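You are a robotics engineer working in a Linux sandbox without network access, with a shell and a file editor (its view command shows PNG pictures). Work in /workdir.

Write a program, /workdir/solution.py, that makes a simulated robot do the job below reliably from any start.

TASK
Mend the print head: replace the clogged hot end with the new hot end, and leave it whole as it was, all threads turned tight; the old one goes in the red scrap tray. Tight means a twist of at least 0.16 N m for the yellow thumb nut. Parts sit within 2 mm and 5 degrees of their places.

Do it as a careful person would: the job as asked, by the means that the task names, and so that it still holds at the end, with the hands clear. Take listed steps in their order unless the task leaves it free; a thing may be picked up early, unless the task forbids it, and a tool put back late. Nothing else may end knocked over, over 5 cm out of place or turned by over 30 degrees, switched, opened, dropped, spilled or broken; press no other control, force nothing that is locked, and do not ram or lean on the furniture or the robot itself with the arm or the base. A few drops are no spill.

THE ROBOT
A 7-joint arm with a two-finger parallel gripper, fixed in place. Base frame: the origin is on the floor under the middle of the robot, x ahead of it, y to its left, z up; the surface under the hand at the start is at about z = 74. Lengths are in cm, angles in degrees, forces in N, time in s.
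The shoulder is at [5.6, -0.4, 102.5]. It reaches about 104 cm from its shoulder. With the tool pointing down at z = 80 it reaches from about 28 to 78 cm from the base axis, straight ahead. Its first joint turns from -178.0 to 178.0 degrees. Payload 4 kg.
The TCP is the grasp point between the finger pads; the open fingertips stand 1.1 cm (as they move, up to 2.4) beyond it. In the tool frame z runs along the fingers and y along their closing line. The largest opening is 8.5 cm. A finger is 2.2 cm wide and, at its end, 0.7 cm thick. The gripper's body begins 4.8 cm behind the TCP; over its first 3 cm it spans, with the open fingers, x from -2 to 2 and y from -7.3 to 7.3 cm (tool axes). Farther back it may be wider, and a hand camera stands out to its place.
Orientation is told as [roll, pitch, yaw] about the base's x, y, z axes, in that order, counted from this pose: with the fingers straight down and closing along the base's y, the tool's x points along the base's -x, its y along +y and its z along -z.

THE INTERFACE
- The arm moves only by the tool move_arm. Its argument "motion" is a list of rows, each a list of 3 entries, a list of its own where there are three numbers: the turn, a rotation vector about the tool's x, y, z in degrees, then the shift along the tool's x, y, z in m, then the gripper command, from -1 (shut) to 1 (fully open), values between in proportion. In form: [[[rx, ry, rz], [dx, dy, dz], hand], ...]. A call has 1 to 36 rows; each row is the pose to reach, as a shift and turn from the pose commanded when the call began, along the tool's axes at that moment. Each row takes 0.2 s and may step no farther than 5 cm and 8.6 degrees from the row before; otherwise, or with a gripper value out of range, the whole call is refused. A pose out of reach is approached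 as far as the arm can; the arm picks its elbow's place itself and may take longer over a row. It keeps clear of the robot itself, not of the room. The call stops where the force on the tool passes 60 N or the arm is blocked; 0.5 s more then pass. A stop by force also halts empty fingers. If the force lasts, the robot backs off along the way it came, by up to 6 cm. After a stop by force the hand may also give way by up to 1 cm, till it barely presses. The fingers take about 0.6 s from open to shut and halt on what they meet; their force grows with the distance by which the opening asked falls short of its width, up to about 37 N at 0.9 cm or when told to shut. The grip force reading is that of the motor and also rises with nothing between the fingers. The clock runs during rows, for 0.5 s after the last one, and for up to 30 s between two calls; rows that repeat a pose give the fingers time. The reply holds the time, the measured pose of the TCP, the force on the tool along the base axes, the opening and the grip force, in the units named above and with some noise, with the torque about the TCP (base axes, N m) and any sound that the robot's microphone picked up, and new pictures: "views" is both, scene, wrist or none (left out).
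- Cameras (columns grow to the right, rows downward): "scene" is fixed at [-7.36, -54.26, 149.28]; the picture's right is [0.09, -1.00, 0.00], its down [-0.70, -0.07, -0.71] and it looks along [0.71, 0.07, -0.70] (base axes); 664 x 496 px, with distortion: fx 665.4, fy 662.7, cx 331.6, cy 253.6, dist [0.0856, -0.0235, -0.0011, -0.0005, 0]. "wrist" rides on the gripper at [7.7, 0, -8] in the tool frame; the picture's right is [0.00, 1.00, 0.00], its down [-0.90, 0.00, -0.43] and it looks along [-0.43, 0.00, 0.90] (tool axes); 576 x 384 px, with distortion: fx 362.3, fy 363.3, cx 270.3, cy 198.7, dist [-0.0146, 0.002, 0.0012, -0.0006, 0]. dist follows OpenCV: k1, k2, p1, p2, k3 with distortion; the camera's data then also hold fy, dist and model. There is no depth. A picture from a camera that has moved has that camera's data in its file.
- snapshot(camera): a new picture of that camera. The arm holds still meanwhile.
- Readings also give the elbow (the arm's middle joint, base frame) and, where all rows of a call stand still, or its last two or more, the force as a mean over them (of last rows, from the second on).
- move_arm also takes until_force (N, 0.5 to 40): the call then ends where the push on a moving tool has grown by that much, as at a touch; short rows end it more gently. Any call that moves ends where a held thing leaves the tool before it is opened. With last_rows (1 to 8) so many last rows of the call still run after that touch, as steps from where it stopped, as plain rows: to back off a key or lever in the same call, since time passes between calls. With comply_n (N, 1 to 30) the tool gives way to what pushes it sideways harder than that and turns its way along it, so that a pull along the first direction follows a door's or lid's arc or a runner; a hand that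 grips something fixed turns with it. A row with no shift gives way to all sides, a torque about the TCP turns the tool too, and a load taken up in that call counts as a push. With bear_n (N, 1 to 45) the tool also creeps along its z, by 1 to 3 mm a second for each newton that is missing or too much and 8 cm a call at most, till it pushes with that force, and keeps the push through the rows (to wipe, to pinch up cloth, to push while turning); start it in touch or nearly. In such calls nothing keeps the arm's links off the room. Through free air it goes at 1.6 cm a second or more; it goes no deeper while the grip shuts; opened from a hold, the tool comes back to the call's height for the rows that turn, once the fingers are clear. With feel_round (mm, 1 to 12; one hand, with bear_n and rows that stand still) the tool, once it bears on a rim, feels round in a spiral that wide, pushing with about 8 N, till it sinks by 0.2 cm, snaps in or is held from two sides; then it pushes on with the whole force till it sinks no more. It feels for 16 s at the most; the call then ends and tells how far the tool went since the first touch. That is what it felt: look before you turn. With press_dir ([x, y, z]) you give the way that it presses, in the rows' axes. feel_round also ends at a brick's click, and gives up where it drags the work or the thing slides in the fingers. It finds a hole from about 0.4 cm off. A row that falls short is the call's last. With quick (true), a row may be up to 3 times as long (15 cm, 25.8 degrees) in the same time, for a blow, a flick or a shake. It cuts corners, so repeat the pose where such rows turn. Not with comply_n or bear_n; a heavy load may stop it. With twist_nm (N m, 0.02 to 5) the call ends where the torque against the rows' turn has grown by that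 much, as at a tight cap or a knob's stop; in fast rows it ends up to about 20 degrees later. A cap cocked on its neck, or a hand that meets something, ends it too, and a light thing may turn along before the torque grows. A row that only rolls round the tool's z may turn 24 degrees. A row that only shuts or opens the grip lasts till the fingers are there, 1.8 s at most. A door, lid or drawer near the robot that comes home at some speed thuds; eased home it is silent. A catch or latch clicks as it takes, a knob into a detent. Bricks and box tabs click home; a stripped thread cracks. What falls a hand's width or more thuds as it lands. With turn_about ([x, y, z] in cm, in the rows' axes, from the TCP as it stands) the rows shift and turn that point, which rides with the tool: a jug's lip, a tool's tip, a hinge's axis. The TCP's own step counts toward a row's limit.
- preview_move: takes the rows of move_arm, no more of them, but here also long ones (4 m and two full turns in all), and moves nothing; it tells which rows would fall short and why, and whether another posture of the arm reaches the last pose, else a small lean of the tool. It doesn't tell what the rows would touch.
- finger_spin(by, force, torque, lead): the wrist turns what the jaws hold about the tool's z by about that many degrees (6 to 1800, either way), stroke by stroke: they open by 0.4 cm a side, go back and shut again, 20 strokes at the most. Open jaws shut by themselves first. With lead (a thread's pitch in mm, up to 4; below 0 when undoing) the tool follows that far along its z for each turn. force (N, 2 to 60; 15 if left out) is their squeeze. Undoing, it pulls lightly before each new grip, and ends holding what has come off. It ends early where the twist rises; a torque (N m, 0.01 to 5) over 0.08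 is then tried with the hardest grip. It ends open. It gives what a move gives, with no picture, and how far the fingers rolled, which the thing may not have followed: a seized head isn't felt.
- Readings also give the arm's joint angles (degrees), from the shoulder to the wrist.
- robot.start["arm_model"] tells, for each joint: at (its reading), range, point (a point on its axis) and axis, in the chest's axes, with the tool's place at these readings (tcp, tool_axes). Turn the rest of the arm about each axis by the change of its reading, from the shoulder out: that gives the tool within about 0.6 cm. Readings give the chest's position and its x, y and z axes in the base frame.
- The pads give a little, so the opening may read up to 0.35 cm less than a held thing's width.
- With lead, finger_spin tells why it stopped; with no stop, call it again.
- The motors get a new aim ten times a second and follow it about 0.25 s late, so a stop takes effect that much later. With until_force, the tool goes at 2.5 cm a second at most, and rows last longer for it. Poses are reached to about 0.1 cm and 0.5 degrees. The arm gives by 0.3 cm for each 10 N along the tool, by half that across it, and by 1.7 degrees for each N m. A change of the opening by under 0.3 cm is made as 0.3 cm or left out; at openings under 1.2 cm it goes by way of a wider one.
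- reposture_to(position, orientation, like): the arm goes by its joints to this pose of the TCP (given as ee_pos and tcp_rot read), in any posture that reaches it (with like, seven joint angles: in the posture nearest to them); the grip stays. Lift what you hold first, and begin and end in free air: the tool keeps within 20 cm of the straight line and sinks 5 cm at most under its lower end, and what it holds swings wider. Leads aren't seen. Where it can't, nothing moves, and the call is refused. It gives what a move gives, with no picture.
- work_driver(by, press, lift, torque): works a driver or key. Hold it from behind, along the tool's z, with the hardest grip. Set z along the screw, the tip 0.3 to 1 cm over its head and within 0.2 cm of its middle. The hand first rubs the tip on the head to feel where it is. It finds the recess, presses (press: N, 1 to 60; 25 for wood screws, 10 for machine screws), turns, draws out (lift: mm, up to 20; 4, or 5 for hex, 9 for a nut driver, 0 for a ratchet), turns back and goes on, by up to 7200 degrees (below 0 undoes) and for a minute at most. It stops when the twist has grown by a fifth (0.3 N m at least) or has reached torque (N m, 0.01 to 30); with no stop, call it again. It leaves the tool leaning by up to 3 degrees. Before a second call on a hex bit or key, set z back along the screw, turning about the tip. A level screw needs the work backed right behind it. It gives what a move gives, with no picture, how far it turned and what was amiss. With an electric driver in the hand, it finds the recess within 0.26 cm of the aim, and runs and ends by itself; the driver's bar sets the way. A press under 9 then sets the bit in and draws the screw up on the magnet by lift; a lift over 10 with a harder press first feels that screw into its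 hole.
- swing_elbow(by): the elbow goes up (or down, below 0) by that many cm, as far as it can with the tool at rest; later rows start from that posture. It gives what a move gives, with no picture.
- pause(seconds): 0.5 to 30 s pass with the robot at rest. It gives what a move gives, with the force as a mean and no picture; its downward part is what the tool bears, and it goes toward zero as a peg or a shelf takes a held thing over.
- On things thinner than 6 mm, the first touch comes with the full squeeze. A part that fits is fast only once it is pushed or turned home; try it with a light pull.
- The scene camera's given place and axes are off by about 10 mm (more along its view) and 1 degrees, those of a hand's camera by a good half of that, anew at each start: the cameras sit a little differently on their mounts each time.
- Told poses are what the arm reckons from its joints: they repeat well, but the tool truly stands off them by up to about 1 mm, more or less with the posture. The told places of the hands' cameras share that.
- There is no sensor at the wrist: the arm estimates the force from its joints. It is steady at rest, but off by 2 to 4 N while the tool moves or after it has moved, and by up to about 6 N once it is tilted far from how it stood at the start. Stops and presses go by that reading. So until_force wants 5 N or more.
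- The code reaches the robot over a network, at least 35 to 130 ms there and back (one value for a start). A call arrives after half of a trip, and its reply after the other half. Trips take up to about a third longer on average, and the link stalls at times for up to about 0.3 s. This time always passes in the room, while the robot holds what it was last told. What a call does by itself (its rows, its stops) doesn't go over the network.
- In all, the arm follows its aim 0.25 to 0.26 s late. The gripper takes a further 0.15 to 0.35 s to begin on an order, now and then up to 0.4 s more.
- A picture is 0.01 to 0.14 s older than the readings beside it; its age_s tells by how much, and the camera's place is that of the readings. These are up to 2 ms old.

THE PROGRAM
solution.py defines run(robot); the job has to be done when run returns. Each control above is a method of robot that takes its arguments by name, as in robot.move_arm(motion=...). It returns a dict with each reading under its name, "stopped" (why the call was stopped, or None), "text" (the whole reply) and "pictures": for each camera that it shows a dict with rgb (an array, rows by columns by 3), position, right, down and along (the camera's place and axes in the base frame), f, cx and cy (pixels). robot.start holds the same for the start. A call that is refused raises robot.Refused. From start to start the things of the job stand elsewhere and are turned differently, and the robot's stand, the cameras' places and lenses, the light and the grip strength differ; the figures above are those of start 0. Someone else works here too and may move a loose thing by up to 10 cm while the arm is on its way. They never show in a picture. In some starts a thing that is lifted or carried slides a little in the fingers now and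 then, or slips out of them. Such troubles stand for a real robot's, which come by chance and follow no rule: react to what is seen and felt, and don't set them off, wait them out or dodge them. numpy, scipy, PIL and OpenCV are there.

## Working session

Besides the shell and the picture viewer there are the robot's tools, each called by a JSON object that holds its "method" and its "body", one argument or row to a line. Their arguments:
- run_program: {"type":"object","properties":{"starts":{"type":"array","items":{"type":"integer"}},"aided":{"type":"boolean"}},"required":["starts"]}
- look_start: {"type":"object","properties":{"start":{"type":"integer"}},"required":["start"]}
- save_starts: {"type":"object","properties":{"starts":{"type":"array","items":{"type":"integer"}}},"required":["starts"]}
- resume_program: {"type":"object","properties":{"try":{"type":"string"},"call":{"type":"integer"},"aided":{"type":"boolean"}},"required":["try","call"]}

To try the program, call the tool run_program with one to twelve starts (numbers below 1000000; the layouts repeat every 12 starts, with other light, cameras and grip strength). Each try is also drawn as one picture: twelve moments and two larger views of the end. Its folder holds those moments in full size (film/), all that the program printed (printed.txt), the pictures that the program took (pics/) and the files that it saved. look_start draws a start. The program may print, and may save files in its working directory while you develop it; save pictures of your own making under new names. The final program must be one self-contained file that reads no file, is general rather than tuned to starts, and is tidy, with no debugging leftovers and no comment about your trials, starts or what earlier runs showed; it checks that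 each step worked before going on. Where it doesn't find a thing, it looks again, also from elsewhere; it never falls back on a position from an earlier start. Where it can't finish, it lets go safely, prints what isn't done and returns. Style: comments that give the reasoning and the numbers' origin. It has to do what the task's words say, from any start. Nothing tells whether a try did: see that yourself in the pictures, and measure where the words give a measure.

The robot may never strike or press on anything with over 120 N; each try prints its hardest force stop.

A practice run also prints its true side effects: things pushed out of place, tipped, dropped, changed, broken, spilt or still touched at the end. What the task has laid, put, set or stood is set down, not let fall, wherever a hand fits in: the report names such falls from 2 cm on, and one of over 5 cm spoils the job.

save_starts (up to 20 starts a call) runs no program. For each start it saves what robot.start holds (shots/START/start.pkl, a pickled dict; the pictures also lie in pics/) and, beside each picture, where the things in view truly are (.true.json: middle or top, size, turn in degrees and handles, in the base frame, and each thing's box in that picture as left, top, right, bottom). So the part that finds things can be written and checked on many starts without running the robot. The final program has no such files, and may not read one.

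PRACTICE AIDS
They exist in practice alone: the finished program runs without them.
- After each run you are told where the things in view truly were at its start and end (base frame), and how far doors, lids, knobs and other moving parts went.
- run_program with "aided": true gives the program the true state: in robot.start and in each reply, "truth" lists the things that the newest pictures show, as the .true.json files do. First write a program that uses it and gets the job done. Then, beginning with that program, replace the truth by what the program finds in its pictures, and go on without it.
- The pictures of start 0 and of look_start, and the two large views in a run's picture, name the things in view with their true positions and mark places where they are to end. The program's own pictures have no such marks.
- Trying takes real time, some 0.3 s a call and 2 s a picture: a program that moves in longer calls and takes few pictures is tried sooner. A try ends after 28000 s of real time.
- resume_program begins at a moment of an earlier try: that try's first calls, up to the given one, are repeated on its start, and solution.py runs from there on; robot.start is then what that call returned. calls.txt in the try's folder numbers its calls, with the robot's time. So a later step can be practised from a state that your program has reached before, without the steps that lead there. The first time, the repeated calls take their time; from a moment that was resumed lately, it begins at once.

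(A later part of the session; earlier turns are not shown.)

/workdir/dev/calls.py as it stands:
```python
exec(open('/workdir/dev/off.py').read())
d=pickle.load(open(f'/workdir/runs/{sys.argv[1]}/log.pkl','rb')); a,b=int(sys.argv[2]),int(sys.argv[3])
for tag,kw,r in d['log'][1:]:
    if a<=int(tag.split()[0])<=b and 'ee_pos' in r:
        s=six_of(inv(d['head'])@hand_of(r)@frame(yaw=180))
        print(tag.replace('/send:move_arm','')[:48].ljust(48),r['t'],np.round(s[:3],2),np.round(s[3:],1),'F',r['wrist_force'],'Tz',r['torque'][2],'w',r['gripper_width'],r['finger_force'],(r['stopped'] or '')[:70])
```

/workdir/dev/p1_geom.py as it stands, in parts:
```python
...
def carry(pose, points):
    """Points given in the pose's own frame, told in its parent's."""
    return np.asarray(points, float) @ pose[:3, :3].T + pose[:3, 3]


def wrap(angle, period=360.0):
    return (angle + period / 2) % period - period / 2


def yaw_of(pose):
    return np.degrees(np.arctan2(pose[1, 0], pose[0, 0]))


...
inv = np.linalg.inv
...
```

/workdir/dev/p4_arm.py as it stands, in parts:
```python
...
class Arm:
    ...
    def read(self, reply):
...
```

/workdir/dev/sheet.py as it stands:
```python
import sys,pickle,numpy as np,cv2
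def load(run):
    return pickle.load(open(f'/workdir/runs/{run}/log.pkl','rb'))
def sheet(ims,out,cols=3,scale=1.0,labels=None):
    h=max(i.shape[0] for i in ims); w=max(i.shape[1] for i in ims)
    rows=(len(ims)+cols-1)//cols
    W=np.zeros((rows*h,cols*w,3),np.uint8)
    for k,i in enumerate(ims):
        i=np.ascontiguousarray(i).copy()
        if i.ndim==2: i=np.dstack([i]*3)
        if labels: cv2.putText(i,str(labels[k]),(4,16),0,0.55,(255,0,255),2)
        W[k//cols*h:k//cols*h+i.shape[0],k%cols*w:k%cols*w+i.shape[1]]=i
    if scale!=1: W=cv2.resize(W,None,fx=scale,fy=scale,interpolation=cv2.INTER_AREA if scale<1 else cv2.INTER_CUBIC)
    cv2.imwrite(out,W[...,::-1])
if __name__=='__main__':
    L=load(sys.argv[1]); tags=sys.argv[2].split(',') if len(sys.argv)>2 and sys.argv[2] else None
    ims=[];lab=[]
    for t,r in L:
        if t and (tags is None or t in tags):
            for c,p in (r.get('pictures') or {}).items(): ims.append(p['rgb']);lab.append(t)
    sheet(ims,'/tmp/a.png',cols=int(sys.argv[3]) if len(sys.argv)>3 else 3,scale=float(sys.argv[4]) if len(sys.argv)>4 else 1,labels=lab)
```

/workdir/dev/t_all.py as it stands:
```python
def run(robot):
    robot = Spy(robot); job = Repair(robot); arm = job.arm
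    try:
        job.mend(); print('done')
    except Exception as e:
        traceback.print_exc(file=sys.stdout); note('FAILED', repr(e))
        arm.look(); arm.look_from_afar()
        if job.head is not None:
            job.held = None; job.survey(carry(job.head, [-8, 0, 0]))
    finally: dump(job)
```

```bash
cd /workdir
grep -v "stroke\|spot \|CHECK" runs/018_start4/notes.txt | sed -n '14,200p' | cut -c1-170
```

```text
[156] pull 0.32 [ 1.4 -0.2  0.3]
[159] hold thumb nut 0.962 [-0.131  0.004  0.008 -0.043  0.451 -0.071] [-0.131  0.004  0.008 -0.043  0.451 -0.071]
[165] set down thumb nut -0.002
[175] on head fan grille 0.994 [0.006 0.014 0.019 0.    0.    0.045]
[183] hold fan grille 0.997 [ 0.02   0.035  0.007 -0.12   0.026  0.011] [ 0.007  0.003  0.062 -0.02   0.025  0.218]
[189] set down fan grille 0.037
[199] on head cooling fan 0.971 [ 0.002  0.029  0.028  0.     0.    -0.071]
[203] hold cooling fan 0.95 [-0.001 -0.011  0.021 -0.003  0.212 -0.229] [-0.03   0.004  0.056 -0.004  0.112 -0.122]
[209] set down cooling fan 0.021
[219] on head fan shroud 0.847 [-0.001  0.024  0.04   0.     0.     0.075]
[223] hold fan shroud 1.0 [-0.008  0.031  0.025 -0.138  0.453  0.031] [ 0.013 -0.005  0.01  -0.139  0.553  0.238]
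[229] set down fan shroud 0.036
[236] tray 10.908 13.895
[241] on head clogged hot end 0.846 [ 0.001  0.034 -0.01  -0.    -0.131  0.045]
[246] pull -0.024 [ 2.2  2.  -0.6] None
[248] hold clogged hot end 0.8 [ 0.006  0.     0.01  -0.    -0.195  0.223] [ 0.033 -0.011  0.143 -0.2   -0.195  0.13 ]
[253] set down clogged hot end 0.019
[267] located new hot end 0.902 [-10.62   -5.985   1.098   0.      0.     73.639]
[267] grasp new hot end 0.1 0 3.4 [ 0.  0.  0.  0.  0. -0.] 104.266
[273] last look 0.92 [-0.069  0.058  0.     0.     0.    -0.046]
[275] down None [ 0.013 -0.018 -0.042 -0.2    0.101 -0.3  ]
[278] hold new hot end 0.933 [ 0.013  0.033  0.015 -0.     0.15  -0.199] [ 0.023  0.008  0.017 -0.2    0.25   0.101]
[282] hold new hot end 0.8 [ 0.007 -0.003  0.008 -0.     0.002 -0.014] [ 0.03   0.005  0.025 -0.     0.253  0.086]
[286] in new hot end 0.021 [ 0.029  0.03   0.021 -0.098  0.148 -0.321] [0.6 0.8 0.8]
[289] seated new hot end 0.942 [-0.024 -0.024  0.059  0.     0.814  0.036]
[299] located fan shroud 0.894 [-19.971   7.986   0.017   0.      0.     -0.139]
[299] grasp fan shroud 0.1 0 6.2 [ 0.  0.  0.  0.  0. -0.] 21.461
[305] last look 0.984 [-0.019 -0.005  0.     0.     0.    -0.006]
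[309] down None [ 0.021  0.028 -0.031  0.     0.1   -0.162]
[312] hold fan shroud 0.943 [-0.035 -0.011 -0.001 -0.018  0.431 -0.009] [-0.05   0.013  0.01   0.081  0.531  0.154]
[316] hold fan shroud 1.0 [ 0.009 -0.003  0.009 -0.01  -0.143 -0.043] [-0.041  0.009  0.02   0.071  0.388  0.11 ]
[322] in fan shroud -0.016 [-0.036  0.019 -0.016  0.03  -0.088  0.003] [-0.7  0.1  1.7]
[325] seated fan shroud 0.879 [ 0.055  0.008  0.059 -0.064  0.144 -0.048]
[335] located cooling fan 0.989 [-16.911  -8.018   0.009   0.      0.      0.255]
[335] grasp cooling fan 0.1 0 6.2 [ 0. -0.  0.  0.  0. -0.] 35.897
[341] last look 1.0 [-0.035 -0.038  0.     0.     0.    -0.051]
[343] down None [ 0.028 -0.024 -0.034 -0.1    0.    -0.211]
[346] hold cooling fan 0.982 [-0.011  0.031 -0.001 -0.029 -0.013 -0.051] [ 0.013  0.002 -0.007 -0.128  0.087  0.16 ]
[350] hold cooling fan 0.982 [-0.001  0.    -0.     0.011  0.01  -0.029] [ 0.012  0.003 -0.007 -0.118  0.096  0.131]
[354] in cooling fan 0.018 [-0.049  0.017  0.018  0.018  0.004  0.124] [1.9 0.5 1.1]
[357] seated cooling fan 0.985 [ 0.043  0.005  0.002 -0.05  -0.099  0.106]
[367] located fan grille 0.999 [-11.987  10.015   0.006   0.      0.     -0.098]
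[367] grasp fan grille 0.1 0 6.2 [-0.  0.  0.  0.  0. -0.] 16.292
[373] last look 1.0 [-0.04  -0.032  0.     0.     0.    -0.023]
[381] down None [-0.054 -0.003 -0.031  0.     0.    -0.186]
[384] hold fan grille 1.0 [ 0.015  0.019  0.014 -0.015  0.028 -0.102] [-0.029  0.002  0.045 -0.115  0.028  0.084]
[388] hold fan grille 0.997 [ 0.011 -0.     0.013  0.011 -0.087  0.001] [-0.018  0.002  0.058 -0.103 -0.058  0.085]
[394] in fan grille 0.003 [-0.063  0.018 -0.007  0.103  0.058  0.278] [-0.5  0.8  0. ]
[397] seated fan grille 0.997 [ 0.054  0.005  0.008  0.005 -0.176  0.213]
[407] located thumb nut 0.789 [-11.908   1.949   0.003   0.      0.    -44.187]
[407] grasp thumb nut 0.1 0 3.49 [ 0. -0.  0.  0.  0. -0.] -19.882
[413] last look 0.972 [-0.024 -0.025  0.     0.     0.    -0.568]
[415] down None [-0.01  -0.036 -0.043 -0.2   -0.     0.048]
[418] hold thumb nut 0.904 [-0.03   0.049 -0.03  -0.165 -0.084 -0.221] [-0.043  0.005  0.012  0.135 -0.184 -0.17 ]
[422] hold thumb nut 0.904 [ 0.008  0.005  0.022 -0.047  0.862 -0.137] [-0.034  0.011  0.034  0.09   0.679 -0.306]
[426] in thumb nut -0.056 [ 0.051  0.005 -0.055 -0.091 -0.179 -0.037] [ 0.6 -3.2  0.8]
[431] pull 0.0 [ 1.4 -1.5 -1.4]
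[471] STOP ['mend', 'screw_on', 'spin_tight'] the twist at the wrist rose to the torque asked for
[471] spin 0.3 the twist at the wrist rose to the torque asked for 1.0 2
[475] nut 0.943 [-0.008 -0.002 -0.036  0.     0.    21.508]
[485] located thumb nut 0.945 [-16.874   0.019  -0.004   0.      0.     -1.783]
[485] grasp thumb nut 0.1 -1 3.49 [ 0. -0.  0.  0.  0. 45.] -18.32
[491] last look 0.986 [-0.072 -0.005  0.     0.     0.     0.889]
[493] down None [ 0.009  0.007 -0.046 -0.1   -0.1    0.087]
[496] hold thumb nut 0.811 [-0.031  0.022 -0.015 -0.086  0.029 -0.06 ] [-0.116  0.001  0.    -0.226 -0.062 44.853]
[501] hold thumb nut 0.885 [-0.132  0.013  0.107  0.019  1.536  0.081] [-0.249  0.015  0.107 -0.16   1.396 -0.068]
[514] in thumb nut -0.228 [ 0.156 -0.01  -0.225  0.061 -0.196 -0.1  ] [ 2.3 -2.1  3.3]
[516] hold thumb nut 0.923 [0.01  0.001 0.046 0.037 1.26  0.2  ] [-0.238  0.016  0.152 -0.12   2.656  0.129]
[527] in thumb nut -0.186 [ 0.114 -0.039 -0.181 -0.182  0.143  0.1  ] [ 0.7 -1.4  0.4]
[529] hold thumb nut 0.942 [-0.002 -0.     0.023 -0.025  1.29  -0.025] [-0.239  0.016  0.175 -0.147  3.946  0.103]
[535] in thumb nut -0.185 [ 0.156 -0.016 -0.175 -0.154 -0.246  0.074] [ 2.3 -3.8  1.4]
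[537] hold thumb nut 0.962 [-0.006 -0.     0.015 -0.001  0.983  0.032] [-0.244  0.016  0.191 -0.148  4.929  0.133]
[539] STOP ['travel', 'move', 'send'] stopped in row 15: the held thing left the tool; the commanded pose is now the measured one
[539] SLIPPED thumb nut
[564] located thumb nut 0.65 [-23.023  33.666  -0.269  -2.041  -7.866   2.224]
[564] grasp thumb nut 0.1 -7 3.49 [ 0.    -0.    -0.3   -2.204 -7.822 -0.151] -9.841
[570] last look 0.803 [-0.029  0.002  0.    -0.     0.     0.441]
[578] down None [ 0.022  0.03  -0.007 -0.06  -0.083  0.078]
[581] hold thumb nut 0.642 [-0.038 -0.072  0.013  0.155  1.74   0.127] [-0.003 -0.035 -0.282 -2.119 -6.161 -0.123]
[587] set down thumb nut -0.144
[599] located thumb nut 0.703 [-12.059   0.005  -0.009   0.      0.     -3.487]
[599] grasp thumb nut 0.1 0 3.49 [ 0. -0.  0.  0.  0. -0.] 22.671
[605] last look 0.451 [ 0.141 -0.025  0.     0.     0.     0.644]
[615] located thumb nut 0.68 [-12.088  -0.005  -0.011   0.      0.    -45.761]
[615] grasp thumb nut 0.1 0 3.49 [ 0. -0.  0.  0.  0. -0.] -19.581
[621] last look 0.521 [ 0.125 -0.008  0.     0.     0.     0.01 ]
[627] down None [-0.023 -0.032  0.031  0.     0.    -0.056]
[630] hold thumb nut 0.472 [ 0.085 -0.014 -0.102  0.042 -2.468  0.161] [ 0.055 -0.054 -0.153  0.043 -2.468  0.218]
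[634] hold thumb nut 0.547 [-0.004  0.034 -0.078 -0.07  -2.339  0.055] [ 0.054 -0.02  -0.231 -0.024 -4.807  0.271]
[640] set down thumb nut -0.115
[654] located thumb nut 0.701 [-12.134   5.982  -0.011   0.      0.     -3.073]
[654] grasp thumb nut 0.1 0 3.49 [-0.  0.  0.  0.  0. -0.] 17.448
[660] last look 0.429 [ 0.13  -0.005  0.     0.     0.     0.692]
[670] located thumb nut 0.636 [-12.143   5.996  -0.011   0.      0.     -1.15 ]
[670] grasp thumb nut 0.1 0 3.49 [ 0. -0.  0.  0.  0. -0.] 19.361
[676] last look 0.486 [0.13  0.007 0.    0.    0.    0.508]
[686] located thumb nut 0.669 [-12.146   6.006  -0.011   0.      0.     -1.68 ]
[686] grasp thumb nut 0.1 0 3.49 [ 0.  0.  0.  0.  0. -0.] 18.822
[692] last look 0.521 [ 0.129 -0.008  0.     0.     0.     0.656]
[698] down None [ 0.01  -0.022 -0.079 -0.3   -0.1    0.116]
[701] hold thumb nut 0.37 [ 0.062  0.026 -0.065 -0.013 -0.526  0.18 ] [ 0.067 -0.03  -0.106 -0.314 -0.626  0.065]
[705] hold thumb nut 0.407 [ 0.009  0.012 -0.067 -0.002 -1.675  0.26 ] [ 0.077 -0.018 -0.173 -0.316 -2.3    0.33 ]
[717] in thumb nut 0.197 [ 0.05   0.017  0.195  0.006  0.101 -0.108] [ 0.8 -0.9 -0.3]
[719] hold thumb nut 0.611 [-0.013  0.007 -0.082 -0.043 -2.193  0.015] [ 0.068 -0.011 -0.256 -0.353 -4.493  0.35 ]
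[725] set down thumb nut -0.142
[737] located thumb nut 0.709 [-12.108  -0.129  -0.01    0.      0.    -45.6  ]
[737] grasp thumb nut 0.1 0 3.49 [ 0.  0.  0.  0.  0. -0.] -19.299
[743] last look 0.535 [ 0.123 -0.015  0.     0.     0.     0.172]
[745] down None [ 0.019  0.001 -0.06   0.2   -0.1    0.221]
[748] hold thumb nut 0.491 [ 0.047 -0.036 -0.127  0.063 -3.259  0.127] [ 0.038 -0.025 -0.267  0.256 -3.259 -0.1  ]
[754] set down thumb nut -0.134
[766] located thumb nut 0.625 [-12.125   6.022  -0.011   0.      0.     -1.714]
[766] grasp thumb nut 0.1 0 3.49 [ 0.  0.  0.  0.  0. -0.] 18.765
[772] last look 0.507 [ 0.107 -0.038  0.     0.     0.     0.578]
[774] down None [-0.023 -0.026 -0.059  0.1   -0.2    0.029]
[777] hold thumb nut 0.623 [-0.16   0.011 -0.019 -0.008 -1.133  0.082] [-0.182  0.006 -0.01  -0.208 -0.933  0.055]
[781] hold thumb nut 0.717 [-0.022  0.006 -0.021 -0.045  0.631 -0.002] [-0.204  0.012 -0.031 -0.253 -0.303  0.052]
[783] in thumb nut None [-0.023 -0.024 -0.619  0.052  0.003 -0.082] [ 1.7 -1.2 -0.1]
[785] hold thumb nut 0.736 [-0.024 -0.003 -0.025 -0.02   0.441  0.061] [-0.228  0.009 -0.056 -0.274  0.139  0.112]
[787] in thumb nut None [ 0.063  0.01  -0.596 -0.026  0.062 -0.12 ] [1.8 0.4 1.1]
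[789] hold thumb nut 0.736 [-0.017 -0.008 -0.022 -0.007  0.34   0.179] [-0.245  0.    -0.077 -0.28   0.479  0.29 ]
[797] in thumb nut -0.149 [ 0.019 -0.002 -0.149 -0.019  0.221  0.06 ] [ 1.1  0.4 -0.3]
[799] hold thumb nut 0.717 [-0.008  0.013 -0.001 -0.011  0.434  0.1  ] [-0.253  0.013 -0.079 -0.292  0.913  0.389]
[805] set down thumb nut -0.282
[818] located thumb nut 0.677 [-11.935   0.004  -0.012   0.      0.    -45.973]
[818] grasp thumb nut 0.1 0 3.49 [ 0. -0.  0.  0.  0. -0.] -19.869
[824] last look 0.521 [ 0.159 -0.036  0.     0.     0.     0.092]
[826] down None [ 0.041 -0.003 -0.028  0.3   -0.1   -0.026]
[829] hold thumb nut 0.481 [ 0.079  0.039 -0.101 -0.07  -2.927 -0.077] [ 0.118  0.043 -0.083  0.231 -3.027 -0.059]
[833] hold thumb nut 0.558 [-0.019 -0.012 -0.074 -0.004 -2.192 -0.068] [ 0.102  0.031 -0.158  0.228 -5.218 -0.132]
[839] set down thumb nut -0.085
[841] FAILED Trouble("a thumb nut doesn't take its thread")
```

```bash
cd /workdir && for s in 0 1 2 3 5 6 7 8 9 10 11; do echo "== $s"; grep "SLIP\|SOUND\|STOP\|FAILED\|spin" runs/018_start$s/notes.txt | grep -v "STOP.*rose to the torque" | cut -c1-150; done
```

```text
== 0
[611] spin 0.3 the twist at the wrist rose to the torque asked for 1.0 2
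[697] spin 0.3 the twist at the wrist rose to the torque asked for 2.0 2
== 1
[310] FAILED error("OpenCV(4.12.0) /io/opencv/modules/calib3d/src/undistort.dispatch.cpp:347: error: (-215:Assertion failed) CV_IS_MAT(_src) && CV_IS_
== 2
[530] spin 0.3 the twist at the wrist rose to the torque asked for 1.0 2
[618] spin 0.3 the twist at the wrist rose to the torque asked for 1.0 2
== 3
[535] spin 0.3 the twist at the wrist rose to the torque asked for 48.0 2
[637] spin 0.3 the twist at the wrist rose to the torque asked for 0.0 2
== 5
[354] STOP ['pick', 'move', 'send'] stopped in row 4: the held thing left the tool; the commanded pose is now the measured one
[355] SLIPPED cooling fan
[513] spin 0.3 the twist at the wrist rose to the torque asked for 1.0 2
[700] spin 0.3 the twist at the wrist rose to the torque asked for 1.0 2
== 6
[383] STOP ['travel', 'move', 'send'] stopped in row 15: the held thing left the tool; the commanded pose is now the measured one
[383] SOUND heard: thud
[383] SLIPPED new hot end
[621] spin 0.3 the twist at the wrist rose to the torque asked for 0.0 2
[643] FAILED Trouble("the thumb nut wasn't found")
== 7
[523] spin 0.3 the twist at the wrist rose to the torque asked for 1.0 2
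[608] spin 0.3 the twist at the wrist rose to the torque asked for 34.0 2
== 8
[546] spin 0.3 the twist at the wrist rose to the torque asked for 1.0 2
[629] spin 0.3 the twist at the wrist rose to the torque asked for 1.0 2
== 9
[88] STOP ['glide', 'move', 'send'] stopped in row 4: the held thing left the tool; the commanded pose is now the measured one
[88] FAILED Slipped()
== 10
[523] spin 0.3 the twist at the wrist rose to the torque asked for 1.0 2
[606] spin 0.3 the twist at the wrist rose to the torque asked for 1.0 2
== 11
[495] spin 0.3 the twist at the wrist rose to the torque asked for 1.0 2
[577] spin 0.3 the twist at the wrist rose to the torque asked for 1.0 2
```

```bash
cd /workdir && for s in 0 1 2 3 4 5 6 7 8 9 10 11; do stat -c '%y %n' runs/018_start$s/solution.py runs/018_start$s/log.pkl | cut -c12-19,36-; done | paste - -; nproc; du -sh runs; df -h . | tail -1; sed -n 1,200p runs/018_start9/notes.txt | grep -v "stroke\|pull" | cut -c1-170; python3 dev/calls.py 018_start9 78 90
```

```text
05:02:20 runs/018_start0/solution.py	05:20:26 runs/018_start0/log.pkl
05:02:19 runs/018_start1/solution.py	05:11:05 runs/018_start1/log.pkl
05:02:20 runs/018_start2/solution.py	05:19:25 runs/018_start2/log.pkl
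05:02:20 runs/018_start3/solution.py	05:19:58 runs/018_start3/log.pkl
05:02:33 runs/018_start4/solution.py	05:22:10 runs/018_start4/log.pkl
05:02:48 runs/018_start5/solution.py	05:21:08 runs/018_start5/log.pkl
05:02:32 runs/018_start6/solution.py	05:18:28 runs/018_start6/log.pkl
05:02:33 runs/018_start7/solution.py	05:19:46 runs/018_start7/log.pkl
05:02:48 runs/018_start8/solution.py	05:20:31 runs/018_start8/log.pkl
05:02:33 runs/018_start9/solution.py	05:06:10 runs/018_start9/log.pkl
05:02:49 runs/018_start10/solution.py	05:19:56 runs/018_start10/log.pkl
05:02:50 runs/018_start11/solution.py	05:18:53 runs/018_start11/log.pkl
2
1.6G	runs
/dev/vda        252G  3.0G   79G   4% /
[21] CHECKPOINT cal t 40.8
[27] nut 0.943 [-0.016  0.002 -0.02   0.     0.    21.906]
[86] hold thumb nut 0.811 [-0.073  0.013 -0.009 -0.021  0.194  0.011] [-0.073  0.013 -0.009 -0.021  0.194  0.011]
[88] STOP ['glide', 'move', 'send'] stopped in row 4: the held thing left the tool; the commanded pose is now the measured one
[88] FAILED Slipped()
78 mend/unscrew/let_go/grip                      160.8 [-2.    1.99 10.  ] [ -0.1   0.2 156.8] F [0.0, 0.4, -1.9] Tz -0.16 w 3.6 0.0 
79 mend/unscrew/roll                             165.4 [-1.95  1.94  9.98] [   0.3   -0.2 -113.7] F [0.6, 0.8, -1.4] Tz 0.12 w 3.6 0.1 
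80 mend/unscrew/glide/move                       166.2 [-1.98  1.94  9.94] [   0.2   -0.1 -113.4] F [0.3, 0.7, -1.5] Tz 0.12 w 3.6 0.0 
81 mend/unscrew/close_on/grip                    167.4 [-2.05  1.99  9.96] [   0.2   -0.1 -113.4] F [0.1, 0.6, -0.8] Tz 0.17 w 2.25 19.5 
82 mend/unscrew/roll                             172.0 [-1.98  1.98 10.08] [ -0.1   0.  157.1] F [0.3, 0.8, -2.1] Tz -0.01 w 2.25 20.0 
83 mend/unscrew/comes_along/move                 172.8 [-2.    1.95 10.25] [ -0.1   0.  156.9] F [1.0, -0.4, -1.3] Tz -0.08 w 2.25 19.4 
84 mend/unscrew/rise/move                        174.0 [-1.97  2.   13.55] [ -0.2  -0.1 156.9] F [0.8, -0.2, -1.6] Tz -0.21 w 2.25 19.7 
85 mend/unscrew/unwind:reposture_to              180.1 [-2.02  1.97 13.46] [ 0.1  0.1 22. ] F [-0.6, 0.0, -1.4] Tz -0.14 w 2.25 20.1 
86 mend/unscrew/measure_hold/look                180.9 [-2.02  1.96 13.46] [ 0.1  0.1 22. ] F [-0.6, 0.0, -1.4] Tz -0.14 w 2.25 19.6 
87 mend/unscrew/set_down/go/travel/move          182.6 [-12.     0.05  13.51] [ 0.2 -0.3 -0.1] F [-0.5, 0.0, -0.8] Tz -0.03 w 2.25 19.5 
88 mend/unscrew/set_down/go/travel/glide/move    184.4 [-11.96   0.     4.65] [-0.3 -0.4 -0.1] F [0.5, -0.5, 0.0] Tz -0.1 w 1.83 0.0 stopped in row 4: the held thing left the tool; the commanded pose is 
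89 look                                          185.2 [-11.96   0.     4.65] [-0.2 -0.3 -0.1] F [0.6, -0.6, 0.1] Tz -0.07 w 1.83 0.0 
```

```bash
cd /workdir && python3 dev/calls.py 018_start4 494 545 | cut -c1-220
```

```text
494 mend/screw_on/fetch/pick/close_on/grip       851.7 [-16.9   -0.05   2.61] [  0.1   0.1 -45.8] F [0.6, 0.8, 0.6] Tz 0.13 w 2.24 17.8 
495 mend/screw_on/fetch/pick/move                853.1 [-16.94  -0.     5.68] [  0.1   0.1 -45.8] F [0.6, -0.5, -0.8] Tz -0.18 w 2.24 18.3 
496 mend/screw_on/fetch/pick/measure_hold/look   853.9 [-16.95  -0.     5.65] [  0.1   0.1 -45.8] F [0.5, -0.5, -1.1] Tz -0.19 w 2.24 17.7 
497 mend/screw_on/start_thread/lower_in/go/trave 855.3 [-16.96   0.03  13.54] [  0.1   0.1 -45.8] F [-0.8, 0.3, 0.2] Tz -0.12 w 2.24 18.0 
498 mend/screw_on/start_thread/lower_in/go/trave 860.0 [ 1.95 -1.94 13.45] [ -1.3   0.  112.4] F [0.3, 0.1, 0.9] Tz -0.04 w 2.24 16.9 
499 mend/screw_on/start_thread/lower_in/go/trave 860.8 [ 1.98 -2.04 11.32] [ -0.3   0.2 112.4] F [1.6, -1.5, 0.4] Tz -0.1 w 2.24 17.2 
500 mend/screw_on/start_thread/lower_in/go/trave 861.6 [ 1.98 -1.79 11.07] [  0.    0.3 112.4] F [-0.1, -1.8, 0.9] Tz 0.01 w 2.24 16.7 
501 mend/screw_on/start_thread/lower_in/measure_ 862.4 [ 1.98 -1.8  11.07] [ -0.    0.2 112.4] F [-0.2, -1.8, 0.9] Tz 0.02 w 2.24 16.6 
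502 mend/screw_on/start_thread/lower_in/settle/g 863.2 [ 1.95 -1.69 10.38] [  1.7  -0.7 112.8] F [1.9, 1.5, 1.3] Tz 0.17 w 2.24 17.2 
503 mend/screw_on/start_thread/lower_in/settle/g 864.0 [ 1.99 -1.81 10.5 ] [  1.7  -0.7 112.2] F [1.4, -0.1, 1.4] Tz 0.03 w 2.24 17.1 
504 mend/screw_on/start_thread/lower_in/settle/m 864.8 [ 1.96 -1.82 11.01] [  1.7  -0.7 112.2] F [0.6, -0.3, -0.1] Tz -0.11 w 2.24 17.2 
505 mend/screw_on/start_thread/lower_in/settle/g 865.6 [ 1.88 -1.86 10.56] [  1.7  -0.7 112.2] F [1.0, 0.0, 1.8] Tz 0.12 w 2.24 16.7 
506 mend/screw_on/start_thread/lower_in/settle/m 866.7 [ 1.98 -1.87 10.99] [  1.5  -0.7 112.5] F [0.1, 0.6, 1.0] Tz 0.08 w 2.24 17.4 
507 mend/screw_on/start_thread/lower_in/settle/g 867.5 [ 1.95 -1.89 10.53] [  1.5  -0.7 112.5] F [0.1, -0.9, 0.7] Tz 0.16 w 2.24 16.6 
508 mend/screw_on/start_thread/lower_in/settle/m 868.2 [ 1.98 -1.85 11.  ] [  1.5  -0.7 112.5] F [-1.1, -2.0, -0.1] Tz -0.01 w 2.24 17.5 
509 mend/screw_on/start_thread/lower_in/settle/g 869.0 [ 1.97 -1.86 10.51] [  1.5  -0.7 112.5] F [0.1, -1.0, -0.9] Tz 0.11 w 2.24 16.9 
510 mend/screw_on/start_thread/lower_in/settle/m 869.8 [ 1.99 -1.84 11.  ] [  1.5  -0.7 112.5] F [1.3, -0.3, -0.4] Tz -0.07 w 2.24 17.8 
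511 mend/screw_on/start_thread/lower_in/settle/g 870.6 [ 1.92 -1.9  10.58] [  1.5  -0.7 112.5] F [1.4, 0.5, 1.0] Tz 0.01 w 2.24 16.8 
512 mend/screw_on/start_thread/lower_in/lower_un 872.7 [ 2.   -1.97  9.7 ] [  1.2  -0.7 112.4] F [4.6, -1.0, 3.1] Tz 0.23 w 2.24 16.8 stopped in row 7: the force on the tool changed by as much as was aske
513 mend/screw_on/start_thread/lower_in/lower_un 873.7 [ 2.   -1.96  9.7 ] [  1.2  -0.7 112.4] F [1.9, -1.3, 5.9] Tz 0.23 w 2.24 16.9 
514 mend/screw_on/start_thread/lower_in/lower_un 874.5 [ 2.   -1.96  9.7 ] [  1.2  -0.7 112.4] F [2.3, -2.1, 3.3] Tz 0.24 w 2.24 17.0 
515 mend/screw_on/start_thread/lower_in/move     875.6 [ 1.87 -1.68 11.07] [  1.9  -0.7 112.6] F [-0.7, 0.5, 1.4] Tz -0.04 w 2.24 16.6 
516 mend/screw_on/start_thread/lower_in/measure_ 876.4 [ 1.9  -1.65 11.03] [  1.8  -0.8 112.5] F [1.1, 0.9, 0.4] Tz 0.03 w 2.24 16.7 
517 mend/screw_on/start_thread/lower_in/settle/g 877.2 [ 1.92 -1.69 10.46] [  2.7  -1.8 112.6] F [0.7, 0.6, 0.2] Tz 0.14 w 2.24 17.4 
518 mend/screw_on/start_thread/lower_in/settle/g 878.0 [ 2.03 -1.9  10.46] [  2.5  -1.7 112.1] F [0.7, 0.5, 0.7] Tz 0.12 w 2.24 17.0 
519 mend/screw_on/start_thread/lower_in/settle/m 878.8 [ 2.04 -1.92 10.92] [  2.5  -1.7 112.1] F [1.5, -0.6, -0.9] Tz 0.01 w 2.24 17.2 
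520 mend/screw_on/start_thread/lower_in/settle/g 879.6 [ 1.92 -1.94 10.45] [  2.5  -1.7 112. ] F [-0.3, 0.2, -0.6] Tz 0.16 w 2.24 17.1 
521 mend/screw_on/start_thread/lower_in/settle/m 880.4 [ 1.95 -1.92 10.94] [  2.5  -1.7 112.1] F [1.0, -1.1, 1.4] Tz 0.04 w 2.24 17.6 
522 mend/screw_on/start_thread/lower_in/settle/g 881.2 [ 1.97 -1.91 10.49] [  2.6  -1.8 112. ] F [1.0, 0.0, 1.0] Tz 0.17 w 2.24 17.1 
523 mend/screw_on/start_thread/lower_in/settle/m 882.0 [ 1.97 -1.87 10.84] [  2.9  -1.1 112.6] F [1.9, -0.4, -1.3] Tz 0.08 w 2.24 17.0 
524 mend/screw_on/start_thread/lower_in/settle/g 882.8 [ 1.98 -1.88 10.51] [  2.9  -1.2 112.5] F [1.0, 0.1, 1.1] Tz 0.18 w 2.24 17.2 
525 mend/screw_on/start_thread/lower_in/lower_un 884.8 [ 1.98 -1.99  9.7 ] [  2.8  -1.5 112.4] F [0.8, 0.0, 4.6] Tz 0.19 w 2.24 17.3 
526 mend/screw_on/start_thread/lower_in/lower_un 885.8 [ 1.98 -1.99  9.7 ] [  2.8  -1.5 112.4] F [0.5, -0.5, 2.7] Tz 0.17 w 2.24 16.9 
527 mend/screw_on/start_thread/lower_in/lower_un 886.5 [ 1.98 -1.99  9.7 ] [  2.9  -1.5 112.4] F [0.7, -1.4, 0.4] Tz 0.16 w 2.24 17.1 
528 mend/screw_on/start_thread/lower_in/move     887.7 [ 2.   -1.84 11.1 ] [  2.9  -1.8 112.5] F [-0.3, -0.3, 1.4] Tz 0.06 w 2.24 17.0 
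529 mend/screw_on/start_thread/lower_in/measure_ 888.5 [ 1.99 -1.87 11.05] [  3.1  -1.8 112.5] F [-0.3, -0.2, 0.8] Tz 0.05 w 2.24 16.6 
530 mend/screw_on/start_thread/lower_in/settle/g 889.3 [ 1.96 -1.89 10.58] [  4.   -2.3 112.5] F [2.9, -0.3, 0.0] Tz 0.12 w 2.24 17.0 
531 mend/screw_on/start_thread/lower_in/settle/m 890.2 [ 1.99 -1.87 10.86] [  4.   -2.3 112.5] F [2.2, -0.5, -0.8] Tz -0.04 w 2.24 17.0 
532 mend/screw_on/start_thread/lower_in/settle/g 891.0 [ 1.99 -1.84 10.41] [  4.1  -2.3 112.5] F [0.6, -0.3, -0.2] Tz 0.17 w 2.24 17.3 
533 mend/screw_on/start_thread/lower_in/lower_un 892.8 [ 2.01 -2.    9.68] [  3.8  -2.1 112.4] F [2.3, -1.6, 1.6] Tz 0.14 w 2.24 17.4 stopped in row 6: the force on the tool changed by as much as was aske
534 mend/screw_on/start_thread/lower_in/lower_un 893.8 [ 2.01 -2.    9.68] [  4.   -2.1 112.4] F [-0.7, -1.8, 4.2] Tz 0.15 w 2.24 17.3 
535 mend/screw_on/start_thread/lower_in/lower_un 894.6 [ 2.01 -2.    9.68] [  3.8  -2.1 112.4] F [2.3, -3.8, 1.4] Tz 0.16 w 2.24 16.9 
536 mend/screw_on/start_thread/lower_in/move     895.8 [ 1.93 -1.66 10.94] [  4.3  -3.  112.4] F [0.7, -2.2, -2.4] Tz 0.03 w 2.24 17.3 
537 mend/screw_on/start_thread/lower_in/measure_ 896.5 [ 1.91 -1.72 11.  ] [  4.2  -2.9 112.3] F [0.7, -1.7, -1.8] Tz 0.01 w 2.24 17.3 
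538 mend/screw_on/set_down/go/travel/rise/move   897.5 [ 1.93 -1.82 13.51] [ -0.3  -3.6 111.9] F [0.8, 0.1, -0.1] Tz 0.03 w 2.24 17.3 
539 mend/screw_on/set_down/go/travel/move        901.3 [-12.02   6.12  13.6 ] [ 0.3 -4.9 -0.3] F [1.0, -0.5, -0.8] Tz 0.12 w 1.68 0.0 stopped in row 15: the held thing left the tool; the commanded pose is
540 mend/screw_on/fetch/free_spot/survey/go/trav 902.9 [-12.09   6.11  27.07] [ 0.4 -4.9 -0.2] F [1.6, 0.3, -0.2] Tz 0.03 w 1.68 0.1 
541 mend/screw_on/fetch/free_spot/survey/go/trav 904.7 [-24.35   2.54  27.  ] [ -5.2 -19.6 -30.1] F [0.6, 0.4, -1.6] Tz -0.04 w 1.68 0.0 
542 mend/screw_on/fetch/free_spot/survey/grip    906.1 [-24.3    2.55  27.  ] [ -5.3 -19.5 -30.1] F [0.4, 0.3, -1.7] Tz -0.02 w 8.52 0.0 
543 mend/screw_on/fetch/free_spot/survey/look    906.9 [-24.3    2.55  27.  ] [ -5.2 -19.6 -30.1] F [0.4, 0.3, -1.7] Tz -0.02 w 8.52 0.0 
544 mend/screw_on/fetch/pick/locate/survey/go/tr 907.8 [-21.29   2.45  26.99] [ -4.8 -19.5 -28.2] F [1.1, -1.3, 0.0] Tz 0.03 w 8.52 0.1 
545 mend/screw_on/fetch/pick/locate/survey/look  908.6 [-21.32   2.45  27.01] [ -4.8 -19.5 -28.2] F [1.1, -1.2, 0.0] Tz 0.03 w 8.52 0.1 
```

```bash
cd /workdir
grep -v "stroke\|pull\|CHECK" runs/018_start6/notes.txt | sed -n '22,75p' | cut -c1-140; grep -v "stroke\|pull\|CHECK" runs/018_start6/notes.txt | tail -12 | cut -c1-140
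cat > dev/track.py <<'EOF'
# track.py RUN [name]: true moves of the things, in the head frame
exec(open('/workdir/dev/off.py').read())
d=pickle.load(open(f'/workdir/runs/{sys.argv[1]}/log.pkl','rb')); last={}
for tag,kw,r in d['log']:
    cnt={}
    if not r.get('pictures'): continue
    for t in r.get('truth') or []:
        if 'centre' not in t or (len(sys.argv)>2 and sys.argv[2] not in t['name']): continue
        p=carry(inv(d['head']),t['centre']); key=t['name']
        seen=last.setdefault(key,[])
        if not any(np.linalg.norm(p-q)<0.35 for q in seen[-3:]):
            seen.append(p); print(tag.split()[0],tag.split('/')[-3:-1],key,np.round(p,1),'yaw',round(wrap(t['yaw']+90-yaw_of(d['head']))),'tilt',t['tilt'])
EOF
python3 dev/track.py 018_start6 nut; python3 dev/track.py 018_start6 new;  python3 dev/track.py 018_start4 nut | tail -22; python3 dev/track.py 018_start4 new; python3 dev/track.py 018_start5 cooling
```

```text
[270] located new hot end 0.702 [  -8.051  -23.136    1.098   -0.      -0.    -149.611]
[270] grasp new hot end -0.569 -10 3.4 [ 0.   0.  -0.3  0.   0.  -0. ] -112.89
[276] last look 0.92 [-0.043 -0.01   0.     0.     0.     0.088]
[284] down 77.78 [ 0.051 -0.093  0.569  0.1   -0.    -0.099]
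[291] spot new hot end 1.765 0.998 1.0
[295] spot new hot end 1.986 1.0 1.0
[295] located new hot end 0.917 [  -7.992  -23.129    1.086   -0.      -0.    -149.546]
[295] grasp new hot end -0.581 -10 3.4 [ 0.  -0.  -0.3  0.   0.  -0. ] -112.858
[301] last look 0.9 [ 0.027 -0.042  0.     0.     0.     0.003]
[305] down 77.78 [ 0.025 -0.019  0.571 -0.1   -0.2    0.12 ]
[312] spot new hot end 1.738 1.0 1.0
[316] spot new hot end 1.927 1.0 1.0
[316] located new hot end 0.917 [  -8.006  -23.114    1.102   -0.      -0.    -149.575]
[316] grasp new hot end -0.565 -10 3.4 [-0.  -0.  -0.3  0.   0.  -0. ] -112.89
[322] last look 0.88 [-0.001  0.013  0.     0.     0.     0.06 ]
[326] down 77.79 [ 0.047 -0.002  0.555  0.2    0.1   -0.107]
[333] spot new hot end 1.788 0.999 1.0
[337] spot new hot end 1.969 1.0 1.0
[337] located new hot end 0.926 [  -8.014  -23.117    1.087   -0.      -0.    -149.535]
[337] grasp new hot end -0.58 -10 3.4 [ 0.  -0.  -0.3  0.   0.  -0. ] -112.844
[343] last look 0.9 [ 0.003 -0.001  0.     0.     0.     0.035]
[349] down 77.78 [ 0.038 -0.013  0.569  0.     0.1   -0.022]
[356] spot new hot end 1.758 1.0 1.0
[360] spot new hot end 1.956 1.0 1.0
[360] located new hot end 0.926 [  -8.008  -23.1      1.098   -0.      -0.    -149.637]
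[360] grasp new hot end -0.569 -10 3.4 [ 0.  -0.  -0.3  0.   0.  -0. ] -112.96
[366] last look 0.9 [0.029 0.    0.    0.    0.    0.037]
[378] down 77.74 [ 0.015  0.029  0.548 -0.1    0.    -0.022]
[381] hold new hot end 1.0 [-0.014 -0.025  0.024 -0.     1.498 -0.085] [-0.004 -0.003 -0.845 -0.101  1.398 -0.064]
[383] STOP ['travel', 'move', 'send'] stopped in row 15: the held thing left the tool; the commanded pose is now the measured one
[383] SOUND heard: thud
[383] SLIPPED new hot end
[393] spot new hot end 1.91 0.937 0.649
[397] spot new hot end 1.901 0.963 0.915
[397] located new hot end 0.826 [ -10.045    3.398    1.106   -0.      -0.    -100.523]
[397] grasp new hot end 0.1 0 3.4 [-0. -0.  0.  0.  0. -0.] -84.428
[403] last look 0.86 [ 0.015 -0.015  0.     0.     0.     0.047]
[405] down None [ 0.026 -0.002 -0.03   0.     0.     0.054]
[408] hold new hot end 1.0 [ 0.002  0.02   0.007 -0.    -0.526  0.024] [ 0.06  -0.004  0.016 -0.    -0.526 -0.029]
[412] hold new hot end 1.0 [ 0.012 -0.002  0.008  0.    -0.414 -0.032] [ 0.072 -0.005  0.024 -0.    -0.94  -0.061]
[416] in new hot end 0.079 [-0.038 -0.046  0.09  -0.002  0.04  -0.183] [ 1.8 -1.   1.2]
[419] seated new hot end 1.0 [-0.007  0.013  0.066 -0.     0.591  0.205]
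[426] spot fan shroud 24.22 0.999 1.0
[430] spot fan shroud 24.806 1.0 0.985
[430] located fan shroud 0.988 [-16.991 -12.035  -0.019   0.      0.     -0.11 ]
[430] grasp fan shroud 0.1 0 6.2 [ 0. -0.  0.  0.  0. -0.] 33.045
[436] last look 1.0 [-0.011  0.001  0.     0.     0.    -0.048]
[446] down None [0.028 0.029 0.044 0.2   0.    0.035]
[449] hold fan shroud 0.964 [-0.026 -0.039  0.029 -0.049  0.679  0.066] [ 0.002  0.003 -0.026  0.151  0.679  0.032]
[453] hold fan shroud 0.976 [ 0.01  -0.007  0.008 -0.118 -0.122 -0.023] [ 0.012 -0.004 -0.018  0.033  0.557  0.009]
[459] in fan shroud 0.028 [-0.015  0.039  0.038 -0.133 -0.257 -0.013] [ 0.2 -1.   0.7]
[462] seated fan shroud 0.855 [ 0.018 -0.026  0.027  0.147  0.061 -0.058]
[469] spot cooling fan 22.628 1.0 0.934
[473] spot cooling fan 23.646 1.0 1.0
[572] hold thumb nut 0.943 [0.028 0.001 0.074 0.012 1.427 0.05 ] [-0.126 -0.011  0.193 -0.362  3.81   0.212]
[576] in thumb nut -0.07 [ 0.044  0.017 -0.067  0.169 -0.31   0.014] [ 0.3 -3.6  2.1]
[621] STOP ['mend', 'screw_on', 'spin_tight'] the twist at the wrist rose to the torque asked for
[621] spin 0.3 the twist at the wrist rose to the torque asked for 0.0 2
[625] nut 0.986 [-0.002  0.    -0.017  0.     0.    27.586]
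[631] spot thumb nut 3.256 0.518 0.453
[631] spot thumb nut 6.947 0.798 0.397
[635] spot thumb nut 3.149 0.534 0.449
[635] spot thumb nut 7.835 0.831 0.329
[637] spot thumb nut 3.726 0.558 0.515
[641] spot thumb nut 4.232 0.638 0.457
[643] FAILED Trouble("the thumb nut wasn't found")
start [] yellow thumb nut [-2.   2.   7.5] yaw 0 tilt 0
start [] yellow thumb nut [ 2.  -1.9  7.5] yaw 0 tilt 0
84 ['measure_hold', 'look'] yellow thumb nut [-2.1  2.  11.8] yaw 134 tilt 0
95 ['survey', 'look'] yellow thumb nut [-11.8  -0.1   0.6] yaw 157 tilt 0
154 ['measure_hold', 'look'] yellow thumb nut [ 2.  -1.9 11.6] yaw 135 tilt 0
166 ['survey', 'look'] yellow thumb nut [-12.1   6.    0.6] yaw 157 tilt 0
387 ['survey', 'look'] yellow thumb nut [-14.4  11.4   1. ] yaw -78 tilt 90
389 ['survey', 'look'] yellow thumb nut [-11.9  -0.1   0.6] yaw 156 tilt 0
560 ['measure_hold', 'look'] yellow thumb nut [-12.   -0.2   3.6] yaw 156 tilt 0
564 ['measure_hold', 'look'] yellow thumb nut [-2.1  2.1  9.6] yaw -83 tilt 1
564 ['measure_hold', 'look'] yellow thumb nut [-14.4  11.4   1. ] yaw -78 tilt 90
625 ['see_nut', 'look'] yellow thumb nut [-2.   2.   7.5] yaw -85 tilt 0
start [] new hot end [ -7.8 -23.    1. ] yaw -150 tilt 0
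381 ['measure_hold', 'look'] new hot end [ -7.8 -23.    3.9] yaw -150 tilt 0
387 ['survey', 'look'] new hot end [-10.1   3.7   1. ] yaw -101 tilt 1
408 ['measure_hold', 'look'] new hot end [-10.1   3.7   4. ] yaw -101 tilt 1
412 ['measure_hold', 'look'] new hot end [-0.3  0.   5.5] yaw 0 tilt 1
419 ['is_seated', 'look'] new hot end [-0.3  0.   3.4] yaw 0 tilt 1
501 ['measure_hold', 'look'] yellow thumb nut [ 2.1 -1.8  9.5] yaw -45 tilt 0
516 ['measure_hold', 'look'] yellow thumb nut [-1.9  2.1  7.6] yaw -45 tilt 0
581 ['measure_hold', 'look'] yellow thumb nut [-23.3  33.7   3.8] yaw -20 tilt 180
593 ['survey', 'look'] yellow thumb nut [-12.    0.1   0.7] yaw -23 tilt 180
630 ['measure_hold', 'look'] yellow thumb nut [-12.1  -0.    3.8] yaw -23 tilt 180
634 ['measure_hold', 'look'] yellow thumb nut [-1.9  2.1  7.6] yaw -45 tilt 0
634 ['measure_hold', 'look'] yellow thumb nut [ 2.1 -2.   9.5] yaw 135 tilt 177
646 ['survey', 'look'] yellow thumb nut [-12.1   6.1   0.7] yaw 23 tilt 180
701 ['measure_hold', 'look'] yellow thumb nut [-12.    6.1   3.7] yaw 22 tilt 180
705 ['measure_hold', 'look'] yellow thumb nut [-1.9  2.1  7.6] yaw -45 tilt 0
705 ['measure_hold', 'look'] yellow thumb nut [ 2.2 -2.1  9.3] yaw 136 tilt 180
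748 ['measure_hold', 'look'] yellow thumb nut [-12.1  -0.    3.7] yaw 23 tilt 179
760 ['survey', 'look'] yellow thumb nut [-12.1   6.1   0.7] yaw 68 tilt 180
762 ['survey', 'look'] yellow thumb nut [-1.9  2.1  7.6] yaw -45 tilt 0
777 ['measure_hold', 'look'] yellow thumb nut [-12.1   6.1   4.1] yaw 67 tilt 180
781 ['measure_hold', 'look'] yellow thumb nut [ 2.1 -1.9  9.7] yaw -180 tilt 179
812 ['survey', 'look'] yellow thumb nut [-11.9   0.1   0.7] yaw 67 tilt 180
814 ['survey', 'look'] yellow thumb nut [-1.9  2.1  7.6] yaw -45 tilt 0
829 ['measure_hold', 'look'] yellow thumb nut [-11.9  -0.    3.8] yaw 67 tilt 180
833 ['measure_hold', 'look'] yellow thumb nut [ 2.2 -2.1  9.4] yaw -135 tilt 177
842 ['842 look'] yellow thumb nut [-12.1   6.1   0.7] yaw 113 tilt 180
843 [] yellow thumb nut [-1.9  2.1  7.6] yaw -45 tilt 0
start [] new hot end [-10.7  -6.2   1.1] yaw -106 tilt 131
278 ['measure_hold', 'look'] new hot end [-10.7  -6.2   4.1] yaw -107 tilt 131
282 ['measure_hold', 'look'] new hot end [-0.2  0.   5.6] yaw -180 tilt 130
289 ['is_seated', 'look'] new hot end [-0.2  0.   3.5] yaw -180 tilt 129
start [] black cooling fan [ 0.  -0.   5.6] yaw 0 tilt 0
196 ['measure_hold', 'look'] black cooling fan [ 0. -0.  9.] yaw 0 tilt 0
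208 ['survey', 'look'] black cooling fan [-19.   -0.    0.5] yaw 0 tilt 0
380 ['measure_hold', 'look'] black cooling fan [-19.    0.1   3.5] yaw 0 tilt 0
393 ['is_seated', 'look'] black cooling fan [ 0.1 -0.   5.6] yaw 0 tilt 0
```

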